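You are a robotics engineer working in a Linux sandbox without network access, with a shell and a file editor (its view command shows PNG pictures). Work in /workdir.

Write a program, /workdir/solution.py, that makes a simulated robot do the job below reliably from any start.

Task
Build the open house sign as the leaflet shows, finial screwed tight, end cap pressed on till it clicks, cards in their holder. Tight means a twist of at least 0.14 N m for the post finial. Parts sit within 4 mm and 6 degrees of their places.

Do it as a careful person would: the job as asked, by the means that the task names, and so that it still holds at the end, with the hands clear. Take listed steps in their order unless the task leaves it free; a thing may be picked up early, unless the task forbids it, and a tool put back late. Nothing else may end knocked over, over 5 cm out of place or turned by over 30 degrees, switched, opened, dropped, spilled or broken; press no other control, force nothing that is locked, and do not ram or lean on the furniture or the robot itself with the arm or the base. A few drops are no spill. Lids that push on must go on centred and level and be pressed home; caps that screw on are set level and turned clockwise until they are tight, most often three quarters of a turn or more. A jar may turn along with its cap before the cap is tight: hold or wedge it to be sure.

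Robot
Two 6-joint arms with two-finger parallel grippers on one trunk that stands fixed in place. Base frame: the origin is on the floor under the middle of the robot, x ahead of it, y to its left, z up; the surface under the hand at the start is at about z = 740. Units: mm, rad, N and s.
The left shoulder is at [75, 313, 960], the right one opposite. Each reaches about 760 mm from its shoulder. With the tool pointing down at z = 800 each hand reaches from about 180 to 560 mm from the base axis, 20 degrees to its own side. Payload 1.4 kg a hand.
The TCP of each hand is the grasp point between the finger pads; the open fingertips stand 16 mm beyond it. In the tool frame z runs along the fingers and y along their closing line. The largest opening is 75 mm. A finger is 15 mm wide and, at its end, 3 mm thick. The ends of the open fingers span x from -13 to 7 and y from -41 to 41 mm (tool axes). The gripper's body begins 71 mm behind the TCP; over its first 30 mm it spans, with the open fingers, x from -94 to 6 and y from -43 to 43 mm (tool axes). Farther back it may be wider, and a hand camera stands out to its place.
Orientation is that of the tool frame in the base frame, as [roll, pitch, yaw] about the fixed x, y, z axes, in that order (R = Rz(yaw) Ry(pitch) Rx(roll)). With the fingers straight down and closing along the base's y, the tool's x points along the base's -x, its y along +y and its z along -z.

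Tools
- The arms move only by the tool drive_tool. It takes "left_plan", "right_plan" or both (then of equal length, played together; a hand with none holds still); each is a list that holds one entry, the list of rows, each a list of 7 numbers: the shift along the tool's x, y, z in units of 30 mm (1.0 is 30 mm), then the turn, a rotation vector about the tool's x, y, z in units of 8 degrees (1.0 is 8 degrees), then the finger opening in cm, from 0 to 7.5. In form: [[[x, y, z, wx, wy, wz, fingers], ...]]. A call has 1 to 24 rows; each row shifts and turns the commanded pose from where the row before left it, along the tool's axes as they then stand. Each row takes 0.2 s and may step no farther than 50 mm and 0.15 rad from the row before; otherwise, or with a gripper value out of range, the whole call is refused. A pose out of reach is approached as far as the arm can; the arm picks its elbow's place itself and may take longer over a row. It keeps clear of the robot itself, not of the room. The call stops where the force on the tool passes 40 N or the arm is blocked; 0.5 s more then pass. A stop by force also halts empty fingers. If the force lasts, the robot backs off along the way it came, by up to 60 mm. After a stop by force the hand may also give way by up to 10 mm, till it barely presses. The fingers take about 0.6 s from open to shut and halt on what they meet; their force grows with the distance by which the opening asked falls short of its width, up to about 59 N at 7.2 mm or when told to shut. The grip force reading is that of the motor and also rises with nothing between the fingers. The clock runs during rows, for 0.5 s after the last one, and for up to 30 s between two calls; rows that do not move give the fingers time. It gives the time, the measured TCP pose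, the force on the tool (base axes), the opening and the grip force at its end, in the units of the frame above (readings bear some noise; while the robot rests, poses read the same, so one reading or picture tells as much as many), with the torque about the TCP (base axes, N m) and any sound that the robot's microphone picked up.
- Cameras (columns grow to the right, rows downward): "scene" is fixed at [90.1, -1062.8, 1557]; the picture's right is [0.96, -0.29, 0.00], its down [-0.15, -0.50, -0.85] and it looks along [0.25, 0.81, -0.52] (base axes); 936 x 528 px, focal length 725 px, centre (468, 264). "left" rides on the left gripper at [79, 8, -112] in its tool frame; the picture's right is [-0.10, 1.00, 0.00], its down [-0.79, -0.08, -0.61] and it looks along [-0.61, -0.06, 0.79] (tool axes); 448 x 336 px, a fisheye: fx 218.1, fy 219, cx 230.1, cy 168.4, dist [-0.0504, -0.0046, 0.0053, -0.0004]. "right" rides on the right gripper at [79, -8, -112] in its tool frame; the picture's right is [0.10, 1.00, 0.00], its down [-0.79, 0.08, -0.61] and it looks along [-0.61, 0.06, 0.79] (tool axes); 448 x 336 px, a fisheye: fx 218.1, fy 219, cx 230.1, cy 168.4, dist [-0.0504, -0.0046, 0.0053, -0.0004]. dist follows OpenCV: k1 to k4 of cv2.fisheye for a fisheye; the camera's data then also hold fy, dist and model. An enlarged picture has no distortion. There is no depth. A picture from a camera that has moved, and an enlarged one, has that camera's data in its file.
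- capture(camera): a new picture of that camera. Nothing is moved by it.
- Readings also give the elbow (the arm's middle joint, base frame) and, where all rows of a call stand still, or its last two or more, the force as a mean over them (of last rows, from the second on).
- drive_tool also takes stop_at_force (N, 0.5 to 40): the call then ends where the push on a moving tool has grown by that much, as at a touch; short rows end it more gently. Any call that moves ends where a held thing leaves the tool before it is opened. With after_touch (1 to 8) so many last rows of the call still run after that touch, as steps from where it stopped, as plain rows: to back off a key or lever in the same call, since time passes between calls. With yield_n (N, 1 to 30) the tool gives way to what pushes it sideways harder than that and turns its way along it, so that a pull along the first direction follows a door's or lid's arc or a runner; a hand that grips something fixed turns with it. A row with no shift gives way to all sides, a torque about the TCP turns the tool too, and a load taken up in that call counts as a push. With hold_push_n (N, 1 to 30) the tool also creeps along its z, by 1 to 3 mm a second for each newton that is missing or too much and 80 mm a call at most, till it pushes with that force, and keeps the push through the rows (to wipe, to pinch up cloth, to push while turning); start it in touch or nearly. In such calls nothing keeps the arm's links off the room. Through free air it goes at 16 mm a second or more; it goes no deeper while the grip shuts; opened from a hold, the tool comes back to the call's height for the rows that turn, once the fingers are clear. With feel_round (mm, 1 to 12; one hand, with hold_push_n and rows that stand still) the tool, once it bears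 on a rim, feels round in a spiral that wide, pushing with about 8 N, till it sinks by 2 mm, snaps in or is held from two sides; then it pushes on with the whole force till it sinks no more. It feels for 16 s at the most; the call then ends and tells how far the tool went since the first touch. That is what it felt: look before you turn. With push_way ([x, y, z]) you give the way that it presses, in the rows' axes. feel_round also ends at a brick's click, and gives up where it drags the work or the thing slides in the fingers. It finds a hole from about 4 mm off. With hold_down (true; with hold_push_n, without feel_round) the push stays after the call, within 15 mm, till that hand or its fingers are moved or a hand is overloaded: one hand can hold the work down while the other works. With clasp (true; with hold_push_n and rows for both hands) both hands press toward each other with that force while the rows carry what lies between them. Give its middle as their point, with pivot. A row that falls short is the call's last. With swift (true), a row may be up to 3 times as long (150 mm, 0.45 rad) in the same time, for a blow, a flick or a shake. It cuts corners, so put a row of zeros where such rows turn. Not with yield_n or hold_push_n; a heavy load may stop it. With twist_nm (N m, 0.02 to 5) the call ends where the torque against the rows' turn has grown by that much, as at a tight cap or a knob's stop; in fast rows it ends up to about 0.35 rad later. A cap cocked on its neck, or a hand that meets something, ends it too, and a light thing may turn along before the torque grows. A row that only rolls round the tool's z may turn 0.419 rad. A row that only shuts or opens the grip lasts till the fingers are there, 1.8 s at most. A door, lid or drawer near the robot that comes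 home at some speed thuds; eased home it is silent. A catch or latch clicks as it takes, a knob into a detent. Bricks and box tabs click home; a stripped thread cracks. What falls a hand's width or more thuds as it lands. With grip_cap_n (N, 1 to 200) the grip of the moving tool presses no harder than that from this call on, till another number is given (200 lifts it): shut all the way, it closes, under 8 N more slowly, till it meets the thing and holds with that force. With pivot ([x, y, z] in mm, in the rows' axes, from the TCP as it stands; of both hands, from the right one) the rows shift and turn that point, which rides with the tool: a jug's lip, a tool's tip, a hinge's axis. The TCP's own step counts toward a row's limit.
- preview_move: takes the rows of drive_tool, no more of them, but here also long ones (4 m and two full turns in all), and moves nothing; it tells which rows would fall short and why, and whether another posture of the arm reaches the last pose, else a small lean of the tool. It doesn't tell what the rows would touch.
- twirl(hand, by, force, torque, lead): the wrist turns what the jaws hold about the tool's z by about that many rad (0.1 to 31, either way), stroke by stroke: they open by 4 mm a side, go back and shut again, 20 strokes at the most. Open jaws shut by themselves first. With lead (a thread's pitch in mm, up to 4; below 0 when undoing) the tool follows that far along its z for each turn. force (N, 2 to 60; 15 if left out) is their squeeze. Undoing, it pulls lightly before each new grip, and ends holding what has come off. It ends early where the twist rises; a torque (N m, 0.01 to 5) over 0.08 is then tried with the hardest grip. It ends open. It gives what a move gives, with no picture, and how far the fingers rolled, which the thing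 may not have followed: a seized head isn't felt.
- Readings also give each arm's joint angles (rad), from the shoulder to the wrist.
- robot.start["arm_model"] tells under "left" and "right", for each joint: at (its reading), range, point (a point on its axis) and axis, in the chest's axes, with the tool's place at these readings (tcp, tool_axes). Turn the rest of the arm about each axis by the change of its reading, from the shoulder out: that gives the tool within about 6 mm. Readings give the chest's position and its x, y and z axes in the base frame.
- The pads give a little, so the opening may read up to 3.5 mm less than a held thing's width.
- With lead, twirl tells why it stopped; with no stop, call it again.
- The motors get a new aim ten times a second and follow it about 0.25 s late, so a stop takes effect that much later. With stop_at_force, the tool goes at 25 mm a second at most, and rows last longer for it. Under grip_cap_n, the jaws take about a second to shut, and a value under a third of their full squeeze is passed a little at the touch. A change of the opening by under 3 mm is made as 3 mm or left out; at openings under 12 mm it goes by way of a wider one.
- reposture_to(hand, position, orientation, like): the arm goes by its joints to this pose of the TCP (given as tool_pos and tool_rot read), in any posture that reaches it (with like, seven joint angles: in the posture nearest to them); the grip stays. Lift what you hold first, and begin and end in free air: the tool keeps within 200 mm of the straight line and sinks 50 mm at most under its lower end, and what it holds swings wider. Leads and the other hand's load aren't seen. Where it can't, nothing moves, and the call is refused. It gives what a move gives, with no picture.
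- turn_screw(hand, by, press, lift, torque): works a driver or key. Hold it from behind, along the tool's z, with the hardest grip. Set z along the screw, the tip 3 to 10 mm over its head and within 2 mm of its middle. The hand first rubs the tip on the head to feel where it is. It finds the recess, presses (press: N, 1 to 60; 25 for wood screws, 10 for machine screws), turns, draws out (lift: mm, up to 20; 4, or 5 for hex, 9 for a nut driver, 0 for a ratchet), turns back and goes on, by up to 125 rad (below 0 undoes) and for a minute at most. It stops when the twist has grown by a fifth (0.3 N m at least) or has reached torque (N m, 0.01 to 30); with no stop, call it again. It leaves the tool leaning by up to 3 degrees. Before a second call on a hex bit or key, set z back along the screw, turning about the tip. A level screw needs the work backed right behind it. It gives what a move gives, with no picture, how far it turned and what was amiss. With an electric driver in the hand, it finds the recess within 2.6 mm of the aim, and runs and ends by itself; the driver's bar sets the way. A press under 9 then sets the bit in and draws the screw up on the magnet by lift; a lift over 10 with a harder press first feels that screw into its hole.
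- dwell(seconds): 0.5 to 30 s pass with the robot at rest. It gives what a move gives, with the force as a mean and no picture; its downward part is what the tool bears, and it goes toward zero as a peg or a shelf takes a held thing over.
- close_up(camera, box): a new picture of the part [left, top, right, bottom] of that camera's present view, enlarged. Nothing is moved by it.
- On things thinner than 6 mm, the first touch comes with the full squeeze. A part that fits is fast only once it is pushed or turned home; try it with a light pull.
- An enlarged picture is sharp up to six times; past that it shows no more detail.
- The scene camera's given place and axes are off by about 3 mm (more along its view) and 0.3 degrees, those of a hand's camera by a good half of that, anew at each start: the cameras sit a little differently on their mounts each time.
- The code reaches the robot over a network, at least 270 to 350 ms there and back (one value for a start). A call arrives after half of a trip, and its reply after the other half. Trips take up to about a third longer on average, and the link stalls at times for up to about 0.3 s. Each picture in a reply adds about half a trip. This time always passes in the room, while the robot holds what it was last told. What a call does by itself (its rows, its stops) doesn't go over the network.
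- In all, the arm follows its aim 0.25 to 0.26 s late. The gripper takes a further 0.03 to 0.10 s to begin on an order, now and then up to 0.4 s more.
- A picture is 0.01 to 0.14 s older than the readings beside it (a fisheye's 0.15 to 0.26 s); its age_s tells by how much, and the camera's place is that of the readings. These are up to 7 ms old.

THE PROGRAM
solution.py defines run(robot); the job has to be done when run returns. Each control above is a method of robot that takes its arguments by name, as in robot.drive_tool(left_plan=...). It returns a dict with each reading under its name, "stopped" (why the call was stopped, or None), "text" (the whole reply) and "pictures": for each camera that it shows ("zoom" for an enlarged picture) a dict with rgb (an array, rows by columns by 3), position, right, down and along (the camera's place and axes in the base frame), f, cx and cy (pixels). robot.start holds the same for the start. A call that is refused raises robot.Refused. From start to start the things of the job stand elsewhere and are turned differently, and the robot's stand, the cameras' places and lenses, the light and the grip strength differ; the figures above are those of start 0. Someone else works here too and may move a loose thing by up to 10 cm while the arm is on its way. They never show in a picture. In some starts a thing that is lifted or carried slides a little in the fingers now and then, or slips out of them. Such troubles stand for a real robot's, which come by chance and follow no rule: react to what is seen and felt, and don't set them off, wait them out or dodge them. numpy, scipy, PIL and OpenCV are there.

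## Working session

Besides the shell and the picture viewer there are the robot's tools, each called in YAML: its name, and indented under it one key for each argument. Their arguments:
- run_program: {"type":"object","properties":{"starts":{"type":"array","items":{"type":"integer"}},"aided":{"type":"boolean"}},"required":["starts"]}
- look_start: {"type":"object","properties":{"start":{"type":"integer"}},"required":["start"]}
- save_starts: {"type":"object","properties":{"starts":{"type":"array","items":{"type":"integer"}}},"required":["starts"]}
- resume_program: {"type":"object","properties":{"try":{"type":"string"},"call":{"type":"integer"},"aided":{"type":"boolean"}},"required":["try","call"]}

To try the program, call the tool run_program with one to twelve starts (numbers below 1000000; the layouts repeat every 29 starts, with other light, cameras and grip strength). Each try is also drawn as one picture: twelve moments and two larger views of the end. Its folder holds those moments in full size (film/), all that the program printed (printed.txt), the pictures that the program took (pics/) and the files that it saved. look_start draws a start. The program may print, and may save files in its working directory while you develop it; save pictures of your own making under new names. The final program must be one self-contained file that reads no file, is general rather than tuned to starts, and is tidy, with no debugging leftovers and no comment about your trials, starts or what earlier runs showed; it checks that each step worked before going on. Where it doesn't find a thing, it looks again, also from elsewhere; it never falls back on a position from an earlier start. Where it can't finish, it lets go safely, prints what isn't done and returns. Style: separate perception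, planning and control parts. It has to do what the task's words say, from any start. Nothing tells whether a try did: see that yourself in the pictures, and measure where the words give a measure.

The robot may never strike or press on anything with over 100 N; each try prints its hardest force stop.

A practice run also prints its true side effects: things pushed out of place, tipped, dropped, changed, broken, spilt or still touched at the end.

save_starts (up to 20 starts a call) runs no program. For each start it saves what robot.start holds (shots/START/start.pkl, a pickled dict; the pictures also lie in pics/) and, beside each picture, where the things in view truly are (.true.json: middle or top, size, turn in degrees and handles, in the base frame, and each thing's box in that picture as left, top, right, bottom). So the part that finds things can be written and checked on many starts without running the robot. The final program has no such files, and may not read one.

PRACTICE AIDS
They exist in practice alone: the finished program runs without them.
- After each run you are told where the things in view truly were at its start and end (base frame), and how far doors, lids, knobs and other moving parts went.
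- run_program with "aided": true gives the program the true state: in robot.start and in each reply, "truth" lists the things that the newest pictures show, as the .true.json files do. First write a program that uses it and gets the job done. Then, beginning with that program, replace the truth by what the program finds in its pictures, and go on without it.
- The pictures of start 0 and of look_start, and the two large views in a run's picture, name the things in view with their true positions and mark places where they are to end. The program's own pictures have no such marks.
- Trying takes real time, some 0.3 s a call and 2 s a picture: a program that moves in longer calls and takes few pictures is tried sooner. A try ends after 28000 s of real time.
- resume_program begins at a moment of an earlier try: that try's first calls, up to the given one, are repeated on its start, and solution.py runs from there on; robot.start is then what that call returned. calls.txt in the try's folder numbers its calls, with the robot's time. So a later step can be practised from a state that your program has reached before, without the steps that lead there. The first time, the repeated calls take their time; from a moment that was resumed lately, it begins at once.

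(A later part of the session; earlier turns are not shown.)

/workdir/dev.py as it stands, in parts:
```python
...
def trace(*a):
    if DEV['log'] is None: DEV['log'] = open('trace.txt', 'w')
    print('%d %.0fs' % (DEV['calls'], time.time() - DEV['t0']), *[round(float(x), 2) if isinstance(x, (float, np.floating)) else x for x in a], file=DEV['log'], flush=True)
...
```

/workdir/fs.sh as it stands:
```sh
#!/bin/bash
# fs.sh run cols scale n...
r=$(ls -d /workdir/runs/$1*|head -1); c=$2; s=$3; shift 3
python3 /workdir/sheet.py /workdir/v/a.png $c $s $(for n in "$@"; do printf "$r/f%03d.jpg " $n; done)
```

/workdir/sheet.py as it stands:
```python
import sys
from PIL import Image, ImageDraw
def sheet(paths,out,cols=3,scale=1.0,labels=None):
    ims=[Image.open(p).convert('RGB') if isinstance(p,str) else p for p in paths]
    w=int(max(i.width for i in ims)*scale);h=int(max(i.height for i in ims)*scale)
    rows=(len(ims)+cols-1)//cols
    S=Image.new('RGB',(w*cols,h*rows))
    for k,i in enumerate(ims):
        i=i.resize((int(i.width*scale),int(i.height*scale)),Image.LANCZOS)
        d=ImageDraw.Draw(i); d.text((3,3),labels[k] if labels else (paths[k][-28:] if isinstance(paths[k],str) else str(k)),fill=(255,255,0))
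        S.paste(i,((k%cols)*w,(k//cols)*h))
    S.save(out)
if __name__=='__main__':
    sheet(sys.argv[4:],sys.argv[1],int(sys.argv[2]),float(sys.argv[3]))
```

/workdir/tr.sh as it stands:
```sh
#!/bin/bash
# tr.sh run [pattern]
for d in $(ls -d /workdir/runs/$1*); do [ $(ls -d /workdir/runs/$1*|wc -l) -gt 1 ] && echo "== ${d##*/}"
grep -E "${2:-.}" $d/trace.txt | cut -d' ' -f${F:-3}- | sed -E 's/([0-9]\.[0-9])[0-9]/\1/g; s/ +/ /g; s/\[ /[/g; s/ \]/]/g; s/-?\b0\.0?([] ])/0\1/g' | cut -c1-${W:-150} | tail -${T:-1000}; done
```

View /workdir/v/a.png

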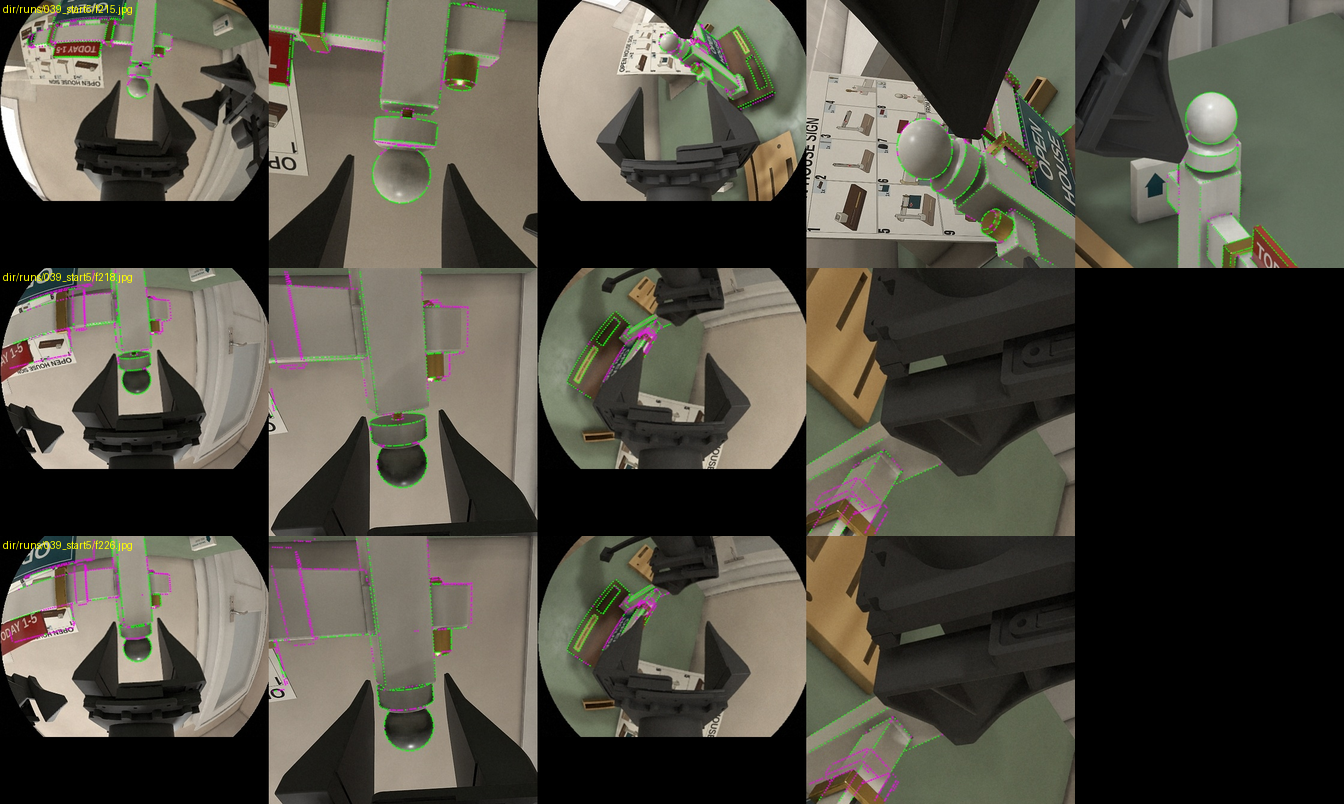

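```bash
cd /workdir && for s in 3 7 1 2 5 13; do echo == $s; ./tr.sh 039_start$s/ ' cap [0-9]|brace|heard|TROUBLE the cap' | awk '/^cap/{printf "%s:%s ",$2,$3; last=$0; next} /TROUBLE|heard/{print "\n   " last; print; next} {print}' | cut -c1-140; done
```

```text
== 3
== calls.txt
== cp_1005.pkl
== cp_1008.pkl
== cp_1040.pkl
== cp_1308.pkl
== cp_1310.pkl
== cp_1341.pkl
== cp_1357.pkl
== cp_1360.pkl
== cp_1393.pkl
== cp_146.pkl
== cp_208.pkl
== cp_212.pkl
== cp_248.pkl
== cp_262.pkl
== cp_264.pkl
== cp_389.pkl
== cp_406.pkl
== cp_428.pkl
== cp_430.pkl
== cp_519.pkl
== cp_536.pkl
== cp_540.pkl
== cp_597.pkl
== cp_64.pkl
== cp_665.pkl
== cp_732.pkl
== cp_78.pkl
== cp_803.pkl
== cp_81.pkl
== cp_861.pkl
== cp_878.pkl
== cp_880.pkl
== cp_988.pkl
== f001.jpg
== f002.jpg
== f003.jpg
== f004.jpg
== f005.jpg
== f006.jpg
== f007.jpg
== f011.jpg
== f012.jpg
== f013.jpg
== f014.jpg
== f015.jpg
== f016.jpg
== f017.jpg
== f018.jpg
== f019.jpg
== f020.jpg
== f021.jpg
== f022.jpg
== f023.jpg
== f024.jpg
== f025.jpg
== f026.jpg
== f029.jpg
== f030.jpg
== f031.jpg
== f032.jpg
== f033.jpg
== f034.jpg
== f035.jpg
== f036.jpg
== f037.jpg
== f038.jpg
== f040.jpg
== f042.jpg
== f044.jpg
== f046.jpg
== f048.jpg
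== f050.jpg
== f052.jpg
== f054.jpg
== f056.jpg
== f058.jpg
== f060.jpg
== f062.jpg
== f064.jpg
== f068.jpg
== f069.jpg
== f070.jpg
== f071.jpg
== f072.jpg
== f073.jpg
== f074.jpg
== f075.jpg
== f076.jpg
== f077.jpg
== f078.jpg
== f079.jpg
== f080.jpg
== f081.jpg
== f082.jpg
== f083.jpg
== f086.jpg
== f087.jpg
== f088.jpg
== f089.jpg
== f090.jpg
== f091.jpg
== f092.jpg
== f093.jpg
== f094.jpg
== f095.jpg
== f096.jpg
== f097.jpg
== f098.jpg
== f100.jpg
== f102.jpg
== f104.jpg
== f106.jpg
== f108.jpg
== f110.jpg
== f112.jpg
== f114.jpg
== f116.jpg
== f118.jpg
== f120.jpg
== f122.jpg
== f124.jpg
== f126.jpg
== f128.jpg
== f130.jpg
== f132.jpg
== f134.jpg
== f136.jpg
== f138.jpg
== f140.jpg
== f142.jpg
== f144.jpg
== f146.jpg
== f148.jpg
== f150.jpg
== f152.jpg
== f153.jpg
== f154.jpg
== f156.jpg
== f158.jpg
== f160.jpg
== f162.jpg
== f164.jpg
== f166.jpg
== f168.jpg
== f170.jpg
== f171.jpg
== f172.jpg
== f174.jpg
== f176.jpg
== f178.jpg
== f180.jpg
== f182.jpg
== f184.jpg
== f186.jpg
== f188.jpg
== f190.jpg
== f192.jpg
== f194.jpg
== f196.jpg
== f198.jpg
== f204.jpg
== f208.jpg
== f209.jpg
== f210.jpg
== f211.jpg
== f212.jpg
== f213.jpg
== f214.jpg
== f216.jpg
== f218.jpg
== f220.jpg
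== f222.jpg
== f224.jpg
== f228.jpg
== f229.jpg
== f230.jpg
== f231.jpg
== f232.jpg
== f233.jpg
== f234.jpg
== f236.jpg
== f238.jpg
== f240.jpg
== f242.jpg
== f244.jpg
== f248.jpg
== f249.jpg
== f250.jpg
== f251.jpg
== f252.jpg
== f253.jpg
== f254.jpg
== f256.jpg
== f258.jpg
== f260.jpg
== f262.jpg
== f264.jpg
== f266.jpg
== f268.jpg
== f270.jpg
== f272.jpg
== f274.jpg
== f276.jpg
== f278.jpg
== f280.jpg
== f282.jpg
== f284.jpg
== f286.jpg
== f288.jpg
== f290.jpg
== f292.jpg
== f294.jpg
== f296.jpg
== f298.jpg
== f300.jpg
== f302.jpg
== f304.jpg
== f306.jpg
== f308.jpg
== f310.jpg
== f312.jpg
== f314.jpg
== f330.jpg
== f332.jpg
== f334.jpg
== f336.jpg
== f338.jpg
== f340.jpg
== f342.jpg
== f344.jpg
== f345.jpg
== f346.jpg
== f347.jpg
== f348.jpg
== f350.jpg
== f352.jpg
== f354.jpg
== f356.jpg
== f358.jpg
== f360.jpg
== film
== film.png
== pics
== printed.txt
== solution.py
== trace.txt
== 7
== calls.txt
== cp_1025.pkl
== cp_1040.pkl
== cp_1056.pkl
== cp_1059.pkl
== cp_1091.pkl
== cp_1109.pkl
== cp_1111.pkl
== cp_1141.pkl
== cp_171.pkl
== cp_187.pkl
== cp_189.pkl
== cp_224.pkl
== cp_238.pkl
== cp_240.pkl
== cp_292.pkl
== cp_306.pkl
== cp_328.pkl
== cp_330.pkl
== cp_407.pkl
== cp_43.pkl
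== cp_478.pkl
== cp_481.pkl
== cp_534.pkl
== cp_60.pkl
== cp_608.pkl
== cp_663.pkl
== cp_677.pkl
== cp_698.pkl
== cp_700.pkl
== cp_731.pkl
== cp_74.pkl
== cp_746.pkl
== cp_750.pkl
== cp_788.pkl
== cp_89.pkl
== cp_92.pkl
== f004.jpg
== f005.jpg
== f006.jpg
== f007.jpg
== f008.jpg
== f009.jpg
== f010.jpg
== f011.jpg
== f012.jpg
== f013.jpg
== f014.jpg
== f015.jpg
== f016.jpg
== f019.jpg
== f020.jpg
== f021.jpg
== f022.jpg
== f023.jpg
== f024.jpg
== f025.jpg
== f026.jpg
== f027.jpg
== f028.jpg
== f031.jpg
== f032.jpg
== f033.jpg
== f034.jpg
== f035.jpg
== f036.jpg
== f037.jpg
== f038.jpg
== f039.jpg
== f040.jpg
== f042.jpg
== f044.jpg
== f046.jpg
== f048.jpg
== f049.jpg
== f050.jpg
== f052.jpg
== f054.jpg
== f056.jpg
== f058.jpg
== f060.jpg
== f062.jpg
== f064.jpg
== f066.jpg
== f068.jpg
== f070.jpg
== f072.jpg
== f074.jpg
== f076.jpg
== f078.jpg
== f079.jpg
== f080.jpg
== f082.jpg
== f084.jpg
== f086.jpg
== f088.jpg
== f090.jpg
== f092.jpg
== f094.jpg
== f096.jpg
== f098.jpg
== f100.jpg
== f102.jpg
== f104.jpg
== f106.jpg
== f108.jpg
== f110.jpg
== f112.jpg
== f114.jpg
== f116.jpg
== f118.jpg
== f120.jpg
== f121.jpg
== f122.jpg
== f124.jpg
== f126.jpg
== f128.jpg
== f130.jpg
== f132.jpg
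== f134.jpg
== f136.jpg
== f138.jpg
== f140.jpg
== f142.jpg
== f144.jpg
== f146.jpg
== f150.jpg
== f152.jpg
== f156.jpg
== f158.jpg
== f160.jpg
== f162.jpg
== f164.jpg
== f166.jpg
== f168.jpg
== f170.jpg
== f174.jpg
== f176.jpg
== f182.jpg
== f185.jpg
== f187.jpg
== f188.jpg
== f189.jpg
== f190.jpg
== f191.jpg
== f192.jpg
== f193.jpg
== f194.jpg
== f195.jpg
== f196.jpg
== f197.jpg
== f198.jpg
== f199.jpg
== f201.jpg
== f203.jpg
== f205.jpg
== f209.jpg
== f211.jpg
== f212.jpg
== f213.jpg
== f214.jpg
== f215.jpg
== f217.jpg
== f218.jpg
== f219.jpg
== f221.jpg
== f223.jpg
== f225.jpg
== f227.jpg
== f229.jpg
== f231.jpg
== f233.jpg
== f235.jpg
== f236.jpg
== f237.jpg
== f239.jpg
== f241.jpg
== f243.jpg
== f245.jpg
== f247.jpg
== f261.jpg
== f262.jpg
== f263.jpg
== f264.jpg
== f265.jpg
== f266.jpg
== f268.jpg
== f270.jpg
== f272.jpg
== f274.jpg
== f276.jpg
== f278.jpg
== f280.jpg
== f282.jpg
== f284.jpg
== f286.jpg
== f288.jpg
== f290.jpg
== f292.jpg
== f294.jpg
== f296.jpg
== f298.jpg
== f300.jpg
== f302.jpg
== film
== film.png
== pics
== printed.txt
== solution.py
== trace.txt
== 1
== calls.txt
== cp_1076.pkl
== cp_1079.pkl
== cp_1109.pkl
== cp_1127.pkl
== cp_1146.pkl
== cp_1149.pkl
== cp_1183.pkl
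== cp_136.pkl
== cp_150.pkl
== cp_152.pkl
== cp_200.pkl
== cp_217.pkl
== cp_220.pkl
== cp_299.pkl
== cp_314.pkl
== cp_333.pkl
== cp_335.pkl
== cp_405.pkl
== cp_43.pkl
== cp_59.pkl
== cp_62.pkl
== cp_687.pkl
== cp_689.pkl
== cp_740.pkl
== cp_753.pkl
== cp_812.pkl
== cp_833.pkl
== cp_836.pkl
== cp_875.pkl
== cp_889.pkl
== cp_892.pkl
== cp_923.pkl
== f004.jpg
== f005.jpg
== f006.jpg
== f007.jpg
== f008.jpg
== f009.jpg
== f010.jpg
== f011.jpg
== f012.jpg
== f013.jpg
== f014.jpg
== f015.jpg
== f016.jpg
== f017.jpg
== f020.jpg
== f021.jpg
== f022.jpg
== f023.jpg
== f024.jpg
== f025.jpg
== f026.jpg
== f027.jpg
== f028.jpg
== f029.jpg
== f032.jpg
== f033.jpg
== f034.jpg
== f035.jpg
== f036.jpg
== f037.jpg
== f038.jpg
== f039.jpg
== f040.jpg
== f041.jpg
== f043.jpg
== f044.jpg
== f045.jpg
== f047.jpg
== f049.jpg
== f051.jpg
== f053.jpg
== f055.jpg
== f057.jpg
== f059.jpg
== f061.jpg
== f063.jpg
== f065.jpg
== f067.jpg
== f069.jpg
== f071.jpg
== f073.jpg
== f075.jpg
== f077.jpg
== f079.jpg
== f081.jpg
== f083.jpg
== f085.jpg
== f087.jpg
== f089.jpg
== f091.jpg
== f093.jpg
== f095.jpg
== f097.jpg
== f099.jpg
== f101.jpg
== f103.jpg
== f105.jpg
== f107.jpg
== f109.jpg
== f111.jpg
== f112.jpg
== f113.jpg
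== f115.jpg
== f117.jpg
== f118.jpg
== f119.jpg
== f121.jpg
== f123.jpg
== f125.jpg
== f127.jpg
== f129.jpg
== f131.jpg
== f133.jpg
== f135.jpg
== f137.jpg
== f139.jpg
== f141.jpg
== f145.jpg
== f147.jpg
== f151.jpg
== f153.jpg
== f157.jpg
== f159.jpg
== f163.jpg
== f165.jpg
== f169.jpg
== f171.jpg
== f175.jpg
== f176.jpg
== f177.jpg
== f178.jpg
== f179.jpg
== f180.jpg
== f181.jpg
== f182.jpg
== f186.jpg
== f188.jpg
== f192.jpg
== f194.jpg
== f198.jpg
== f200.jpg
== f204.jpg
== f206.jpg
== f208.jpg
== f210.jpg
== f212.jpg
== f214.jpg
== f216.jpg
== f218.jpg
== f222.jpg
== f224.jpg
== f225.jpg
== f226.jpg
== f227.jpg
== f228.jpg
== f230.jpg
== f231.jpg
== f232.jpg
== f236.jpg
== f237.jpg
== f238.jpg
== f239.jpg
== f240.jpg
== f241.jpg
== f242.jpg
== f243.jpg
== f245.jpg
== f246.jpg
== f247.jpg
== f249.jpg
== f250.jpg
== f251.jpg
== f253.jpg
== f255.jpg
== f257.jpg
== f259.jpg
== f261.jpg
== f263.jpg
== f265.jpg
== f267.jpg
== f269.jpg
== f271.jpg
== f273.jpg
== f275.jpg
== f277.jpg
== f279.jpg
== f281.jpg
== f291.jpg
== f292.jpg
== f294.jpg
== f296.jpg
== f298.jpg
== f300.jpg
== f302.jpg
== f304.jpg
== f306.jpg
== f307.jpg
== f308.jpg
== f309.jpg
== f310.jpg
== f312.jpg
== f313.jpg
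== f314.jpg
== f316.jpg
== f318.jpg
== f320.jpg
== f322.jpg
== f324.jpg
== f326.jpg
== film
== film.png
== pics
== printed.txt
== solution.py
== trace.txt
== 2
== calls.txt
== cp_1163.pkl
== cp_1178.pkl
== cp_1193.pkl
== cp_1195.pkl
== cp_121.pkl
== cp_1232.pkl
== cp_1249.pkl
== cp_1251.pkl
== cp_1281.pkl
== cp_140.pkl
== cp_142.pkl
== cp_295.pkl
== cp_412.pkl
== cp_427.pkl
== cp_430.pkl
== cp_44.pkl
== cp_471.pkl
== cp_574.pkl
== cp_577.pkl
== cp_58.pkl
== cp_651.pkl
== cp_666.pkl
== cp_687.pkl
== cp_689.pkl
== cp_73.pkl
== cp_754.pkl
== cp_768.pkl
== cp_771.pkl
== cp_821.pkl
== cp_836.pkl
== cp_856.pkl
== cp_858.pkl
== cp_87.pkl
== cp_89.pkl
== cp_907.pkl
== cp_921.pkl
== cp_925.pkl
== cp_964.pkl
== f004.jpg
== f005.jpg
== f006.jpg
== f007.jpg
== f008.jpg
== f009.jpg
== f010.jpg
== f011.jpg
== f012.jpg
== f013.jpg
== f014.jpg
== f015.jpg
== f016.jpg
== f017.jpg
== f020.jpg
== f021.jpg
== f022.jpg
== f023.jpg
== f024.jpg
== f025.jpg
== f026.jpg
== f027.jpg
== f028.jpg
== f029.jpg
== f032.jpg
== f033.jpg
== f034.jpg
== f035.jpg
== f036.jpg
== f037.jpg
== f038.jpg
== f039.jpg
== f040.jpg
== f041.jpg
== f042.jpg
== f043.jpg
== f044.jpg
== f045.jpg
== f047.jpg
== f049.jpg
== f051.jpg
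== f053.jpg
== f055.jpg
== f057.jpg
== f059.jpg
== f061.jpg
== f063.jpg
== f065.jpg
== f067.jpg
== f069.jpg
== f071.jpg
== f073.jpg
== f075.jpg
== f077.jpg
== f079.jpg
== f081.jpg
== f083.jpg
== f085.jpg
== f087.jpg
== f089.jpg
== f091.jpg
== f093.jpg
== f095.jpg
== f099.jpg
== f100.jpg
== f101.jpg
== f102.jpg
== f103.jpg
== f104.jpg
== f105.jpg
== f106.jpg
== f107.jpg
== f108.jpg
== f109.jpg
== f110.jpg
== f111.jpg
== f112.jpg
== f113.jpg
== f114.jpg
== f115.jpg
== f116.jpg
== f117.jpg
== f118.jpg
== f119.jpg
== f120.jpg
== f121.jpg
== f122.jpg
== f123.jpg
== f124.jpg
== f125.jpg
== f127.jpg
== f129.jpg
== f131.jpg
== f133.jpg
== f135.jpg
== f137.jpg
== f139.jpg
== f141.jpg
== f143.jpg
== f145.jpg
== f150.jpg
== f151.jpg
== f152.jpg
== f153.jpg
== f154.jpg
== f155.jpg
== f156.jpg
== f157.jpg
== f158.jpg
== f159.jpg
== f160.jpg
== f161.jpg
== f162.jpg
== f163.jpg
== f164.jpg
== f165.jpg
== f166.jpg
== f167.jpg
== f168.jpg
== f169.jpg
== f170.jpg
== f171.jpg
== f172.jpg
== f173.jpg
== f174.jpg
== f175.jpg
== f177.jpg
== f179.jpg
== f181.jpg
== f183.jpg
== f185.jpg
== f187.jpg
== f189.jpg
== f191.jpg
== f193.jpg
== f195.jpg
== f197.jpg
== f203.jpg
== f204.jpg
== f205.jpg
== f206.jpg
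== f207.jpg
== f208.jpg
== f209.jpg
== f210.jpg
== f211.jpg
== f217.jpg
== f218.jpg
== f219.jpg
== f220.jpg
== f221.jpg
== f222.jpg
== f223.jpg
== f224.jpg
== f225.jpg
== f227.jpg
== f229.jpg
== f231.jpg
== f233.jpg
== f235.jpg
== f237.jpg
== f239.jpg
== f241.jpg
== f243.jpg
== f245.jpg
== f247.jpg
== f249.jpg
== f251.jpg
== f252.jpg
== f253.jpg
== f255.jpg
== f256.jpg
== f257.jpg
== f259.jpg
== f261.jpg
== f263.jpg
== f265.jpg
== f267.jpg
== f269.jpg
== f271.jpg
== f273.jpg
== f275.jpg
== f277.jpg
== f278.jpg
== f279.jpg
== f280.jpg
== f281.jpg
== f282.jpg
== f283.jpg
== f285.jpg
== f287.jpg
== f289.jpg
== f293.jpg
== f295.jpg
== f297.jpg
== f299.jpg
== f301.jpg
== f302.jpg
== f303.jpg
== f305.jpg
== f307.jpg
== f309.jpg
== f311.jpg
== f313.jpg
== f315.jpg
== f317.jpg
== f319.jpg
== f320.jpg
== f321.jpg
== f322.jpg
== f323.jpg
== f324.jpg
== f325.jpg
== f327.jpg
== f329.jpg
== f331.jpg
== f333.jpg
== f335.jpg
== f348.jpg
== f350.jpg
== f352.jpg
== f353.jpg
== f354.jpg
== f356.jpg
== f358.jpg
== f360.jpg
== f362.jpg
== f364.jpg
== f366.jpg
== f368.jpg
== f370.jpg
== f372.jpg
== f374.jpg
== f376.jpg
== f378.jpg
== f380.jpg
== f382.jpg
== f384.jpg
== f386.jpg
== f388.jpg
== f390.jpg
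== film
== film.png
== pics
== printed.txt
== solution.py
== trace.txt
== 5
== calls.txt
== cp_100.pkl
== cp_1152.pkl
== cp_117.pkl
== cp_1176.pkl
== cp_1178.pkl
== cp_119.pkl
== cp_1210.pkl
== cp_1225.pkl
== cp_1227.pkl
== cp_1260.pkl
== cp_157.pkl
== cp_260.pkl
== cp_273.pkl
== cp_288.pkl
== cp_291.pkl
== cp_345.pkl
== cp_358.pkl
== cp_380.pkl
== cp_382.pkl
== cp_44.pkl
== cp_449.pkl
== cp_464.pkl
== cp_468.pkl
== cp_521.pkl
== cp_536.pkl
== cp_559.pkl
== cp_561.pkl
== cp_59.pkl
== cp_592.pkl
== cp_609.pkl
== cp_613.pkl
== cp_62.pkl
== cp_651.pkl
== f004.jpg
== f005.jpg
== f006.jpg
== f007.jpg
== f008.jpg
== f009.jpg
== f010.jpg
== f011.jpg
== f012.jpg
== f013.jpg
== f014.jpg
== f015.jpg
== f016.jpg
== f017.jpg
== f020.jpg
== f021.jpg
== f022.jpg
== f023.jpg
== f024.jpg
== f025.jpg
== f026.jpg
== f027.jpg
== f028.jpg
== f029.jpg
== f032.jpg
== f033.jpg
== f034.jpg
== f035.jpg
== f036.jpg
== f037.jpg
== f038.jpg
== f039.jpg
== f040.jpg
== f041.jpg
== f042.jpg
== f043.jpg
== f044.jpg
== f045.jpg
== f047.jpg
== f049.jpg
== f051.jpg
== f053.jpg
== f055.jpg
== f057.jpg
== f059.jpg
== f061.jpg
== f063.jpg
== f065.jpg
== f067.jpg
== f069.jpg
== f071.jpg
== f073.jpg
== f075.jpg
== f081.jpg
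== f082.jpg
== f083.jpg
== f084.jpg
== f085.jpg
== f086.jpg
== f087.jpg
== f088.jpg
== f089.jpg
== f095.jpg
== f096.jpg
== f097.jpg
== f098.jpg
== f099.jpg
== f100.jpg
== f101.jpg
== f102.jpg
== f103.jpg
== f104.jpg
== f105.jpg
== f106.jpg
== f107.jpg
== f108.jpg
== f109.jpg
== f111.jpg
== f113.jpg
== f115.jpg
== f117.jpg
== f119.jpg
== f121.jpg
== f123.jpg
== f125.jpg
== f127.jpg
== f129.jpg
== f131.jpg
== f133.jpg
== f135.jpg
== f137.jpg
== f139.jpg
== f140.jpg
== f141.jpg
== f143.jpg
== f145.jpg
== f147.jpg
== f149.jpg
== f151.jpg
== f153.jpg
== f155.jpg
== f157.jpg
== f159.jpg
== f161.jpg
== f163.jpg
== f164.jpg
== f165.jpg
== f167.jpg
== f169.jpg
== f171.jpg
== f173.jpg
== f177.jpg
== f179.jpg
== f180.jpg
== f181.jpg
== f182.jpg
== f183.jpg
== f185.jpg
== f186.jpg
== f187.jpg
== f189.jpg
== f191.jpg
== f193.jpg
== f195.jpg
== f197.jpg
== f199.jpg
== f201.jpg
== f203.jpg
== f205.jpg
== f207.jpg
== f209.jpg
== f211.jpg
== f213.jpg
== f215.jpg
== f218.jpg
== f219.jpg
== f220.jpg
== f221.jpg
== f222.jpg
== f223.jpg
== f224.jpg
== f225.jpg
== f226.jpg
== f227.jpg
== f228.jpg
== f229.jpg
== f230.jpg
== f231.jpg
== f232.jpg
== f233.jpg
== f234.jpg
== f235.jpg
== f239.jpg
== f240.jpg
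== f241.jpg
== f242.jpg
== f244.jpg
== f248.jpg
== f249.jpg
== f250.jpg
== f251.jpg
== f253.jpg
== f255.jpg
== f256.jpg
== f257.jpg
== f258.jpg
== f259.jpg
== f261.jpg
== f263.jpg
== f265.jpg
== f267.jpg
== f269.jpg
== f271.jpg
== f273.jpg
== f275.jpg
== f277.jpg
== f279.jpg
== f280.jpg
== f281.jpg
== f282.jpg
== f283.jpg
== f284.jpg
== f285.jpg
== film
== film.png
== pics
== printed.txt
== solution.py
== trace.txt
== 13
== calls.txt
== cp_124.pkl
== cp_1356.pkl
== cp_1371.pkl
== cp_1387.pkl
== cp_1389.pkl
== cp_141.pkl
== cp_1438.pkl
== cp_1454.pkl
== cp_1472.pkl
== cp_1474.pkl
== cp_1508.pkl
== cp_162.pkl
== cp_165.pkl
== cp_217.pkl
== cp_336.pkl
== cp_339.pkl
== cp_389.pkl
== cp_432.pkl
== cp_44.pkl
== cp_445.pkl
== cp_548.pkl
== cp_550.pkl
== cp_60.pkl
== cp_628.pkl
== cp_643.pkl
== cp_663.pkl
== cp_666.pkl
== cp_727.pkl
== cp_73.pkl
== cp_742.pkl
== cp_757.pkl
== cp_771.pkl
== cp_775.pkl
== cp_828.pkl
== cp_848.pkl
== cp_851.pkl
== cp_88.pkl
== cp_881.pkl
== cp_894.pkl
== cp_897.pkl
== cp_90.pkl
== cp_929.pkl
== f004.jpg
== f005.jpg
== f006.jpg
== f007.jpg
== f008.jpg
== f009.jpg
== f010.jpg
== f011.jpg
== f012.jpg
== f013.jpg
== f014.jpg
== f015.jpg
== f016.jpg
== f017.jpg
== f020.jpg
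== f021.jpg
== f022.jpg
== f023.jpg
== f024.jpg
== f025.jpg
== f026.jpg
== f027.jpg
== f028.jpg
== f029.jpg
== f032.jpg
== f033.jpg
== f034.jpg
== f035.jpg
== f036.jpg
== f037.jpg
== f038.jpg
== f039.jpg
== f040.jpg
== f041.jpg
== f043.jpg
== f045.jpg
== f047.jpg
== f048.jpg
== f049.jpg
== f050.jpg
== f051.jpg
== f053.jpg
== f055.jpg
== f057.jpg
== f059.jpg
== f061.jpg
== f063.jpg
== f065.jpg
== f067.jpg
== f069.jpg
== f071.jpg
== f073.jpg
== f074.jpg
== f075.jpg
== f077.jpg
== f079.jpg
== f083.jpg
== f084.jpg
== f085.jpg
== f086.jpg
== f087.jpg
== f088.jpg
== f089.jpg
== f090.jpg
== f091.jpg
== f092.jpg
== f093.jpg
== f094.jpg
== f095.jpg
== f096.jpg
== f097.jpg
== f098.jpg
== f099.jpg
== f100.jpg
== f101.jpg
== f102.jpg
== f103.jpg
== f104.jpg
== f105.jpg
== f106.jpg
== f107.jpg
== f108.jpg
== f110.jpg
== f112.jpg
== f114.jpg
== f116.jpg
== f118.jpg
== f120.jpg
== f122.jpg
== f124.jpg
== f126.jpg
== f128.jpg
== f129.jpg
== f133.jpg
== f134.jpg
== f135.jpg
== f136.jpg
== f137.jpg
== f138.jpg
== f139.jpg
== f140.jpg
== f141.jpg
== f142.jpg
== f143.jpg
== f144.jpg
== f145.jpg
== f146.jpg
== f147.jpg
== f148.jpg
== f149.jpg
== f150.jpg
== f151.jpg
== f152.jpg
== f153.jpg
== f154.jpg
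== f155.jpg
== f156.jpg
== f157.jpg
== f158.jpg
== f159.jpg
== f160.jpg
== f162.jpg
== f164.jpg
== f166.jpg
== f168.jpg
== f170.jpg
== f172.jpg
== f174.jpg
== f176.jpg
== f180.jpg
== f182.jpg
== f183.jpg
== f184.jpg
== f185.jpg
== f186.jpg
== f187.jpg
== f188.jpg
== f190.jpg
== f192.jpg
== f198.jpg
== f199.jpg
== f200.jpg
== f201.jpg
== f202.jpg
== f203.jpg
== f204.jpg
== f205.jpg
== f206.jpg
== f212.jpg
== f213.jpg
== f214.jpg
== f215.jpg
== f216.jpg
== f217.jpg
== f218.jpg
== f219.jpg
== f220.jpg
== f222.jpg
== f224.jpg
== f226.jpg
== f228.jpg
== f230.jpg
== f232.jpg
== f234.jpg
== f236.jpg
== f238.jpg
== f240.jpg
== f242.jpg
== f244.jpg
== f246.jpg
== f248.jpg
== f250.jpg
== f251.jpg
== f252.jpg
== f254.jpg
== f256.jpg
== f258.jpg
== f260.jpg
== f262.jpg
== f264.jpg
== f266.jpg
== f268.jpg
== f270.jpg
== f272.jpg
== f274.jpg
== f276.jpg
== f278.jpg
== f280.jpg
== f282.jpg
== f284.jpg
== f286.jpg
== f288.jpg
== f290.jpg
== f292.jpg
== f294.jpg
== f298.jpg
== f300.jpg
== f301.jpg
== f302.jpg
== f303.jpg
== f304.jpg
== f306.jpg
== f308.jpg
== f310.jpg
== f312.jpg
== f314.jpg
== f316.jpg
== f318.jpg
== f320.jpg
== f322.jpg
== f324.jpg
== f326.jpg
== f328.jpg
== f330.jpg
== f332.jpg
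== f356.jpg
== f357.jpg
== f358.jpg
== f359.jpg
== f363.jpg
== f364.jpg
== f365.jpg
== f367.jpg
== f368.jpg
== f369.jpg
== f370.jpg
== f371.jpg
== f373.jpg
== f375.jpg
== f377.jpg
== f379.jpg
== f381.jpg
== f383.jpg
== f385.jpg
== f387.jpg
== f389.jpg
== f391.jpg
== f393.jpg
== f394.jpg
== f395.jpg
== f396.jpg
== f397.jpg
== f399.jpg
== f400.jpg
== f401.jpg
== f402.jpg
== f403.jpg
== f405.jpg
== f407.jpg
== f409.jpg
== f411.jpg
== f413.jpg
== film
== film.png
== pics
== printed.txt
== solution.py
== trace.txtgrep: /workdir/runs/039_start3/calls.txt/trace.txt: Not a directory
grep: /workdir/runs/039_start3/cp_1005.pkl/trace.txt: Not a directory
grep: /workdir/runs/039_start3/cp_1008.pkl/trace.txt: Not a directory
grep: /workdir/runs/039_start3/cp_1040.pkl/trace.txt: Not a directory
grep: /workdir/runs/039_start3/cp_1308.pkl/trace.txt: Not a directory
grep: /workdir/runs/039_start3/cp_1310.pkl/trace.txt: Not a directory
grep: /workdir/runs/039_start3/cp_1341.pkl/trace.txt: Not a directory
grep: /workdir/runs/039_start3/cp_1357.pkl/trace.txt: Not a directory
grep: /workdir/runs/039_start3/cp_1360.pkl/trace.txt: Not a directory
grep: /workdir/runs/039_start3/cp_1393.pkl/trace.txt: Not a directory
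grep: /workdir/runs/039_start3/cp_146.pkl/trace.txt: Not a directory
grep: /workdir/runs/039_start3/cp_208.pkl/trace.txt: Not a directory
grep: /workdir/runs/039_start3/cp_212.pkl/trace.txt: Not a directory
grep: /workdir/runs/039_start3/cp_248.pkl/trace.txt: Not a directory
grep: /workdir/runs/039_start3/cp_262.pkl/trace.txt: Not a directory
grep: /workdir/runs/039_start3/cp_264.pkl/trace.txt: Not a directory
grep: /workdir/runs/039_start3/cp_389.pkl/trace.txt: Not a directory
grep: /workdir/runs/039_start3/cp_406.pkl/trace.txt: Not a directory
grep: /workdir/runs/039_start3/cp_428.pkl/trace.txt: Not a directory
grep: /workdir/runs/039_start3/cp_430.pkl/trace.txt: Not a directory
grep: /workdir/runs/039_start3/cp_519.pkl/trace.txt: Not a directory
grep: /workdir/runs/039_start3/cp_536.pkl/trace.txt: Not a directory
grep: /workdir/runs/039_start3/cp_540.pkl/trace.txt: Not a directory
grep: /workdir/runs/039_start3/cp_597.pkl/trace.txt: Not a directory
grep: /workdir/runs/039_start3/cp_64.pkl/trace.txt: Not a directory
grep: /workdir/runs/039_start3/cp_665.pkl/trace.txt: Not a directory
grep: /workdir/runs/039_start3/cp_732.pkl/trace.txt: Not a directory
grep: /workdir/runs/039_start3/cp_78.pkl/trace.txt: Not a directory
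grep: /workdir/runs/039_start3/cp_803.pkl/trace.txt: Not a directory
grep: /workdir/runs/039_start3/cp_81.pkl/trace.txt: Not a directory
grep: /workdir/runs/039_start3/cp_861.pkl/trace.txt: Not a directory
grep: /workdir/runs/039_start3/cp_878.pkl/trace.txt: Not a directory
grep: /workdir/runs/039_start3/cp_880.pkl/trace.txt: Not a directory
grep: /workdir/runs/039_start3/cp_988.pkl/trace.txt: Not a directory
grep: /workdir/runs/039_start3/f001.jpg/trace.txt: Not a directory
grep: /workdir/runs/039_start3/f002.jpg/trace.txt: Not a directory
grep: /workdir/runs/039_start3/f003.jpg/trace.txt: Not a directory
grep: /workdir/runs/039_start3/f004.jpg/trace.txt: Not a directory
grep: /workdir/runs/039_start3/f005.jpg/trace.txt: Not a directory
grep: /workdir/runs/039_start3/f006.jpg/trace.txt: Not a directory
grep: /workdir/runs/039_start3/f007.jpg/trace.txt: Not a directory
grep: /workdir/runs/039_start3/f011.jpg/trace.txt: Not a directory
grep: /workdir/runs/039_start3/f012.jpg/trace.txt: Not a directory
grep: /workdir/runs/039_start3/f013.jpg/trace.txt: Not a directory
grep: /workdir/runs/039_start3/f014.jpg/trace.txt: Not a directory
grep: /workdir/runs/039_start3/f015.jpg/trace.txt: Not a directory
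grep: /workdir/runs/039_start3/f016.jpg/trace.txt: Not a directory
grep: /workdir/runs/039_start3/f017.jpg/trace.txt: Not a directory
grep: /workdir/runs/039_start3/f018.jpg/trace.txt: Not a directory
grep: /workdir/runs/039_start3/f019.jpg/trace.txt: Not a directory
grep: /workdir/runs/039_start3/f020.jpg/trace.txt: Not a directory
grep: /workdir/runs/039_start3/f021.jpg/trace.txt: Not a directory
grep: /workdir/runs/039_start3/f022.jpg/trace.txt: Not a directory
grep: /workdir/runs/039_start3/f023.jpg/trace.txt: Not a directory
grep: /workdir/runs/039_start3/f024.jpg/trace.txt: Not a directory
grep: /workdir/runs/039_start3/f025.jpg/trace.txt: Not a directory
grep: /workdir/runs/039_start3/f026.jpg/trace.txt: Not a directory
grep: /workdir/runs/039_start3/f029.jpg/trace.txt: Not a directory
grep: /workdir/runs/039_start3/f030.jpg/trace.txt: Not a directory
grep: /workdir/runs/039_start3/f031.jpg/trace.txt: Not a directory
grep: /workdir/runs/039_start3/f032.jpg/trace.txt: Not a directory
grep: /workdir/runs/039_start3/f033.jpg/trace.txt: Not a directory
grep: /workdir/runs/039_start3/f034.jpg/trace.txt: Not a directory
grep: /workdir/runs/039_start3/f035.jpg/trace.txt: Not a directory
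grep: /workdir/runs/039_start3/f036.jpg/trace.txt: Not a directory
grep: /workdir/runs/039_start3/f037.jpg/trace.txt: Not a directory
grep: /workdir/runs/039_start3/f038.jpg/trace.txt: Not a directory
grep: /workdir/runs/039_start3/f040.jpg/trace.txt: Not a directory
grep: /workdir/runs/039_start3/f042.jpg/trace.txt: Not a directory
grep: /workdir/runs/039_start3/f044.jpg/trace.txt: Not a directory
grep: /workdir/runs/039_start3/f046.jpg/trace.txt: Not a directory
grep: /workdir/runs/039_start3/f048.jpg/trace.txt: Not a directory
grep: /workdir/runs/039_start3/f050.jpg/trace.txt: Not a directory
grep: /workdir/runs/039_start3/f052.jpg/trace.txt: Not a directory
grep: /workdir/runs/039_start3/f054.jpg/trace.txt: Not a directory
grep: /workdir/runs/039_start3/f056.jpg/trace.txt: Not a directory
grep: /workdir/runs/039_start3/f058.jpg/trace.txt: Not a directory
grep: /workdir/runs/039_start3/f060.jpg/trace.txt: Not a directory
grep: /workdir/runs/039_start3/f062.jpg/trace.txt: Not a directory
grep: /workdir/runs/039_start3/f064.jpg/trace.txt: Not a directory
grep: /workdir/runs/039_start3/f068.jpg/trace.txt: Not a directory
grep: /workdir/runs/039_start3/f069.jpg/trace.txt: Not a directory
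grep: /workdir/runs/039_start3/f070.jpg/trace.txt: Not a directory
grep: /workdir/runs/039_start3/f071.jpg/trace.txt: Not a directory
grep: /workdir/runs/039_start3/f072.jpg/trace.txt: Not a directory
grep: /workdir/runs/039_start3/f073.jpg/trace.txt: Not a directory
grep: /workdir/runs/039_start3/f074.jpg/trace.txt: Not a directory
< truncated lines 88-1401 >
...: /workdir/runs/039_start13/f252.jpg/trace.txt: Not a directory
grep: /workdir/runs/039_start13/f254.jpg/trace.txt: Not a directory
grep: /workdir/runs/039_start13/f256.jpg/trace.txt: Not a directory
grep: /workdir/runs/039_start13/f258.jpg/trace.txt: Not a directory
grep: /workdir/runs/039_start13/f260.jpg/trace.txt: Not a directory
grep: /workdir/runs/039_start13/f262.jpg/trace.txt: Not a directory
grep: /workdir/runs/039_start13/f264.jpg/trace.txt: Not a directory
grep: /workdir/runs/039_start13/f266.jpg/trace.txt: Not a directory
grep: /workdir/runs/039_start13/f268.jpg/trace.txt: Not a directory
grep: /workdir/runs/039_start13/f270.jpg/trace.txt: Not a directory
grep: /workdir/runs/039_start13/f272.jpg/trace.txt: Not a directory
grep: /workdir/runs/039_start13/f274.jpg/trace.txt: Not a directory
grep: /workdir/runs/039_start13/f276.jpg/trace.txt: Not a directory
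grep: /workdir/runs/039_start13/f278.jpg/trace.txt: Not a directory
grep: /workdir/runs/039_start13/f280.jpg/trace.txt: Not a directory
grep: /workdir/runs/039_start13/f282.jpg/trace.txt: Not a directory
grep: /workdir/runs/039_start13/f284.jpg/trace.txt: Not a directory
grep: /workdir/runs/039_start13/f286.jpg/trace.txt: Not a directory
grep: /workdir/runs/039_start13/f288.jpg/trace.txt: Not a directory
grep: /workdir/runs/039_start13/f290.jpg/trace.txt: Not a directory
grep: /workdir/runs/039_start13/f292.jpg/trace.txt: Not a directory
grep: /workdir/runs/039_start13/f294.jpg/trace.txt: Not a directory
grep: /workdir/runs/039_start13/f298.jpg/trace.txt: Not a directory
grep: /workdir/runs/039_start13/f300.jpg/trace.txt: Not a directory
grep: /workdir/runs/039_start13/f301.jpg/trace.txt: Not a directory
grep: /workdir/runs/039_start13/f302.jpg/trace.txt: Not a directory
grep: /workdir/runs/039_start13/f303.jpg/trace.txt: Not a directory
grep: /workdir/runs/039_start13/f304.jpg/trace.txt: Not a directory
grep: /workdir/runs/039_start13/f306.jpg/trace.txt: Not a directory
grep: /workdir/runs/039_start13/f308.jpg/trace.txt: Not a directory
grep: /workdir/runs/039_start13/f310.jpg/trace.txt: Not a directory
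grep: /workdir/runs/039_start13/f312.jpg/trace.txt: Not a directory
grep: /workdir/runs/039_start13/f314.jpg/trace.txt: Not a directory
grep: /workdir/runs/039_start13/f316.jpg/trace.txt: Not a directory
grep: /workdir/runs/039_start13/f318.jpg/trace.txt: Not a directory
grep: /workdir/runs/039_start13/f320.jpg/trace.txt: Not a directory
grep: /workdir/runs/039_start13/f322.jpg/trace.txt: Not a directory
grep: /workdir/runs/039_start13/f324.jpg/trace.txt: Not a directory
grep: /workdir/runs/039_start13/f326.jpg/trace.txt: Not a directory
grep: /workdir/runs/039_start13/f328.jpg/trace.txt: Not a directory
grep: /workdir/runs/039_start13/f330.jpg/trace.txt: Not a directory
grep: /workdir/runs/039_start13/f332.jpg/trace.txt: Not a directory
grep: /workdir/runs/039_start13/f356.jpg/trace.txt: Not a directory
grep: /workdir/runs/039_start13/f357.jpg/trace.txt: Not a directory
grep: /workdir/runs/039_start13/f358.jpg/trace.txt: Not a directory
grep: /workdir/runs/039_start13/f359.jpg/trace.txt: Not a directory
grep: /workdir/runs/039_start13/f363.jpg/trace.txt: Not a directory
grep: /workdir/runs/039_start13/f364.jpg/trace.txt: Not a directory
grep: /workdir/runs/039_start13/f365.jpg/trace.txt: Not a directory
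grep: /workdir/runs/039_start13/f367.jpg/trace.txt: Not a directory
grep: /workdir/runs/039_start13/f368.jpg/trace.txt: Not a directory
grep: /workdir/runs/039_start13/f369.jpg/trace.txt: Not a directory
grep: /workdir/runs/039_start13/f370.jpg/trace.txt: Not a directory
grep: /workdir/runs/039_start13/f371.jpg/trace.txt: Not a directory
grep: /workdir/runs/039_start13/f373.jpg/trace.txt: Not a directory
grep: /workdir/runs/039_start13/f375.jpg/trace.txt: Not a directory
grep: /workdir/runs/039_start13/f377.jpg/trace.txt: Not a directory
grep: /workdir/runs/039_start13/f379.jpg/trace.txt: Not a directory
grep: /workdir/runs/039_start13/f381.jpg/trace.txt: Not a directory
grep: /workdir/runs/039_start13/f383.jpg/trace.txt: Not a directory
grep: /workdir/runs/039_start13/f385.jpg/trace.txt: Not a directory
grep: /workdir/runs/039_start13/f387.jpg/trace.txt: Not a directory
grep: /workdir/runs/039_start13/f389.jpg/trace.txt: Not a directory
grep: /workdir/runs/039_start13/f391.jpg/trace.txt: Not a directory
grep: /workdir/runs/039_start13/f393.jpg/trace.txt: Not a directory
grep: /workdir/runs/039_start13/f394.jpg/trace.txt: Not a directory
grep: /workdir/runs/039_start13/f395.jpg/trace.txt: Not a directory
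grep: /workdir/runs/039_start13/f396.jpg/trace.txt: Not a directory
grep: /workdir/runs/039_start13/f397.jpg/trace.txt: Not a directory
grep: /workdir/runs/039_start13/f399.jpg/trace.txt: Not a directory
grep: /workdir/runs/039_start13/f400.jpg/trace.txt: Not a directory
grep: /workdir/runs/039_start13/f401.jpg/trace.txt: Not a directory
grep: /workdir/runs/039_start13/f402.jpg/trace.txt: Not a directory
grep: /workdir/runs/039_start13/f403.jpg/trace.txt: Not a directory
grep: /workdir/runs/039_start13/f405.jpg/trace.txt: Not a directory
grep: /workdir/runs/039_start13/f407.jpg/trace.txt: Not a directory
grep: /workdir/runs/039_start13/f409.jpg/trace.txt: Not a directory
grep: /workdir/runs/039_start13/f411.jpg/trace.txt: Not a directory
grep: /workdir/runs/039_start13/f413.jpg/trace.txt: Not a directory
grep: /workdir/runs/039_start13/film/trace.txt: No such file or directory
grep: /workdir/runs/039_start13/film.png/trace.txt: Not a directory
grep: /workdir/runs/039_start13/pics/trace.txt: No such file or directory
grep: /workdir/runs/039_start13/printed.txt/trace.txt: Not a directory
grep: /workdir/runs/039_start13/solution.py/trace.txt: Not a directory
grep: /workdir/runs/039_start13/trace.txt/trace.txt: Not a directory
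```

```bash
cd /workdir && cat > tr.sh <<'E'
#!/bin/bash
# tr.sh run [pattern]   (exact run name, else prefix; env F first field, W width, T tail, A/B = awk from/to patterns)
p=/workdir/runs/${1%/}; if [ -d $p ]; then ds=$p; else ds=$(ls -dv $p*); fi
for d in $ds; do [ "$ds" != $p ] && echo "== ${d##*_}"
awk -v a="${A:-.}" -v b="${B:-^$}" '$0~a{f=1} f{print} f&&$0~b{exit}' $d/trace.txt | grep -E "${2:-.}" | cut -d' ' -f${F:-3}- | sed -E 's/([0-9]\.[0-9])[0-9]/\1/g; s/ +/ /g; s/\[ /[/g; s/ \]/]/g; s/-?\b0\.0?([] ])/0\1/g' | cut -c1-${W:-150} | tail -${T:-1000}; done 2>&1 | head -${H:-120}
E
sed -i 's#r=$(ls -d /workdir/runs/$1\*|head -1)#r=$(ls -dv /workdir/runs/$1*|head -1)#' fs.sh
W=90 H=46 ./tr.sh 039_start3 's cap [0-9]|brace|heard|TROUBLE the cap'
```

```text
brace 4.2 0.8
cap 8 7.7 [-0.4 0 1.6] [[5.0, 4.0, 0.6], [3.9, -2.4, -1.1]]
cap 16 10.6 [-1.7 0 1.5] [[5.1, 6.8, 0.7], [3.1, -3.2, -0.6]]
cap 22 11.1 [-0.8 -0.1 3.0] [[4.2, 12.3, 2.5], [1.9, -4.3, -0.6]]
cap 27 12.0 [-0.7 -0.1 5.0] [[-4.3, 13.5, 1.1], [-3.8, -4.7, -0.1]]
cap 32 13.7 [-2.0 -0.1 5.5] [[3.5, 17.2, 2.4], [-0.7, -7.6, 0.1]]
cap 37 14.3 [-3.5 -0.1 5.0] [[3.9, 18.8, -0.3], [2.3, -13.0, -1.6]]
cap 42 15.2 [-3.1 -0.2 6.2] [[3.6, 23.3, 3.8], [-3.6, -13.4, -0.7]]
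TEXT drive_tool heard: snap
cap 46 16.8 [-2.5 -0.2 7.2] [[2.8, 22.7, 3.5], [-1.6, -13.7, -0.2]]
brace 4.4 0.8
cap 8 14.8 [0.5 0 -2.8] [[-3.1, 4.6, -0.7], [0.7, -4.3, 1.0]]
cap 16 15.3 [-0.1 0.1 -3.8] [[3.5, 10.5, 1.9], [-4.1, -5.5, 0.5]]
cap 22 17.0 [-0.5 0 -2.6] [[0.6, 11.1, 0.9], [1.6, -12.0, -0.3]]
cap 27 17.9 [-1.4 0.1 -3.4] [[3.7, 16.1, 3.2], [-0.4, -12.5, 0.7]]
cap 32 18.3 [-1.4 0 -2.6] [[-0.8, 17.5, 2.7], [-2.7, -13.4, -0.6]]
cap 37 19.2 [-1.8 0 -2.1] [[1.7, 21.3, 3.0], [1.8, -20.1, 0.4]]
cap 42 20.1 [-1.9 0 -1.0] [[-1.6, 21.9, 2.3], [-4.6, -17.1, -0.1]]
cap 46 20.2 [-2.6 0 -1.5] [[0.3, 27.3, 3.3], [3.3, -24.6, -1.5]]
TROUBLE the cap doesn't click
TEXT drive_tool heard: pop
brace 4.1 0.8
cap 8 4.9 [0 0 0.2] [[2.3, 5.3, 0.6], [2.3, -1.6, -0.8]]
cap 16 8.5 [-0.6 0 2.4] [[3.0, 9.6, 0.2], [0.9, 0.3, -0.9]]
cap 22 10.3 [-2.3 0 1.1] [[5.0, 11.7, 1.6], [0.8, -3.4, -1.4]]
cap 27 12.3 [-1.6 -0.1 3.1] [[3.0, 14.6, -0.8], [1.1, -2.8, -0.4]]
cap 32 13.0 [-1.7 -0.1 3.6] [[1.2, 16.3, 0.4], [-4.3, -0.8, 0.6]]
cap 37 13.6 [-3.5 0 1.4] [[3.4, 21.5, -0.2], [4.9, -12.1, -2.3]]
cap 42 14.4 [-2.9 0 2.5] [[-2.6, 22.4, 0.3], [3.2, -11.2, -1.2]]
cap 46 15.4 [-3.9 0 2.3] [[4.3, 23.0, 0.7], [-0.1, -10.7, -1.8]]
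TROUBLE the cap doesn't click
brace 4.1 0.8
cap 8 5.7 [-0.2 0 -0.6] [[0.1, 3.8, 0.1], [2.6, -2.3, -0.6]]
cap 16 8.7 [-0.9 0 0] [[1.3, 6.4, 1.3], [1.9, -0.7, -1.0]]
cap 22 11.0 [-3.1 0 0.3] [[0.2, 9.5, 0.7], [3.1, -1.4, -0.2]]
cap 27 13.5 [-3.5 0 0.2] [[-2.5, 13.3, 0.4], [2.6, -5.9, -1.0]]
cap 32 14.0 [-3.4 0 0.7] [[4.1, 14.1, -2.2], [-1.5, -4.8, 0.2]]
cap 37 15.0 [-4.9 0 0.2] [[-0.9, 17.9, -1.3], [3.6, -9.5, -3.0]]
cap 42 15.7 [-4.2 -0.1 3.3] [[-2.6, 21.4, -0.9], [-2.1, -7.5, 0.3]]
cap 46 16.2 [-4.8 -0.1 2.7] [[-3.6, 23.1, -0.7], [-3.4, -8.1, 0.1]]
TROUBLE the cap doesn't click
brace 4.3 0.7
cap 8 8.5 [-3.6 0 -0.8] [[-1.8, 6.1, 1.1], [3.8, -2.3, -1.0]]
cap 16 11.4 [-3.7 0 1.] [[-3.1, 10.6, 0.7], [2.6, -3.0, -0.4]]
cap 22 12.2 [-3.0 0 1.0] [[0.0, 12.4, 0.4], [-3.9, -1.3, 0.7]]
cap 27 12.8 [-4.7 0 0.5] [[-5.0, 17.1, 4.9], [-1.8, -7.3, -1.5]]
```

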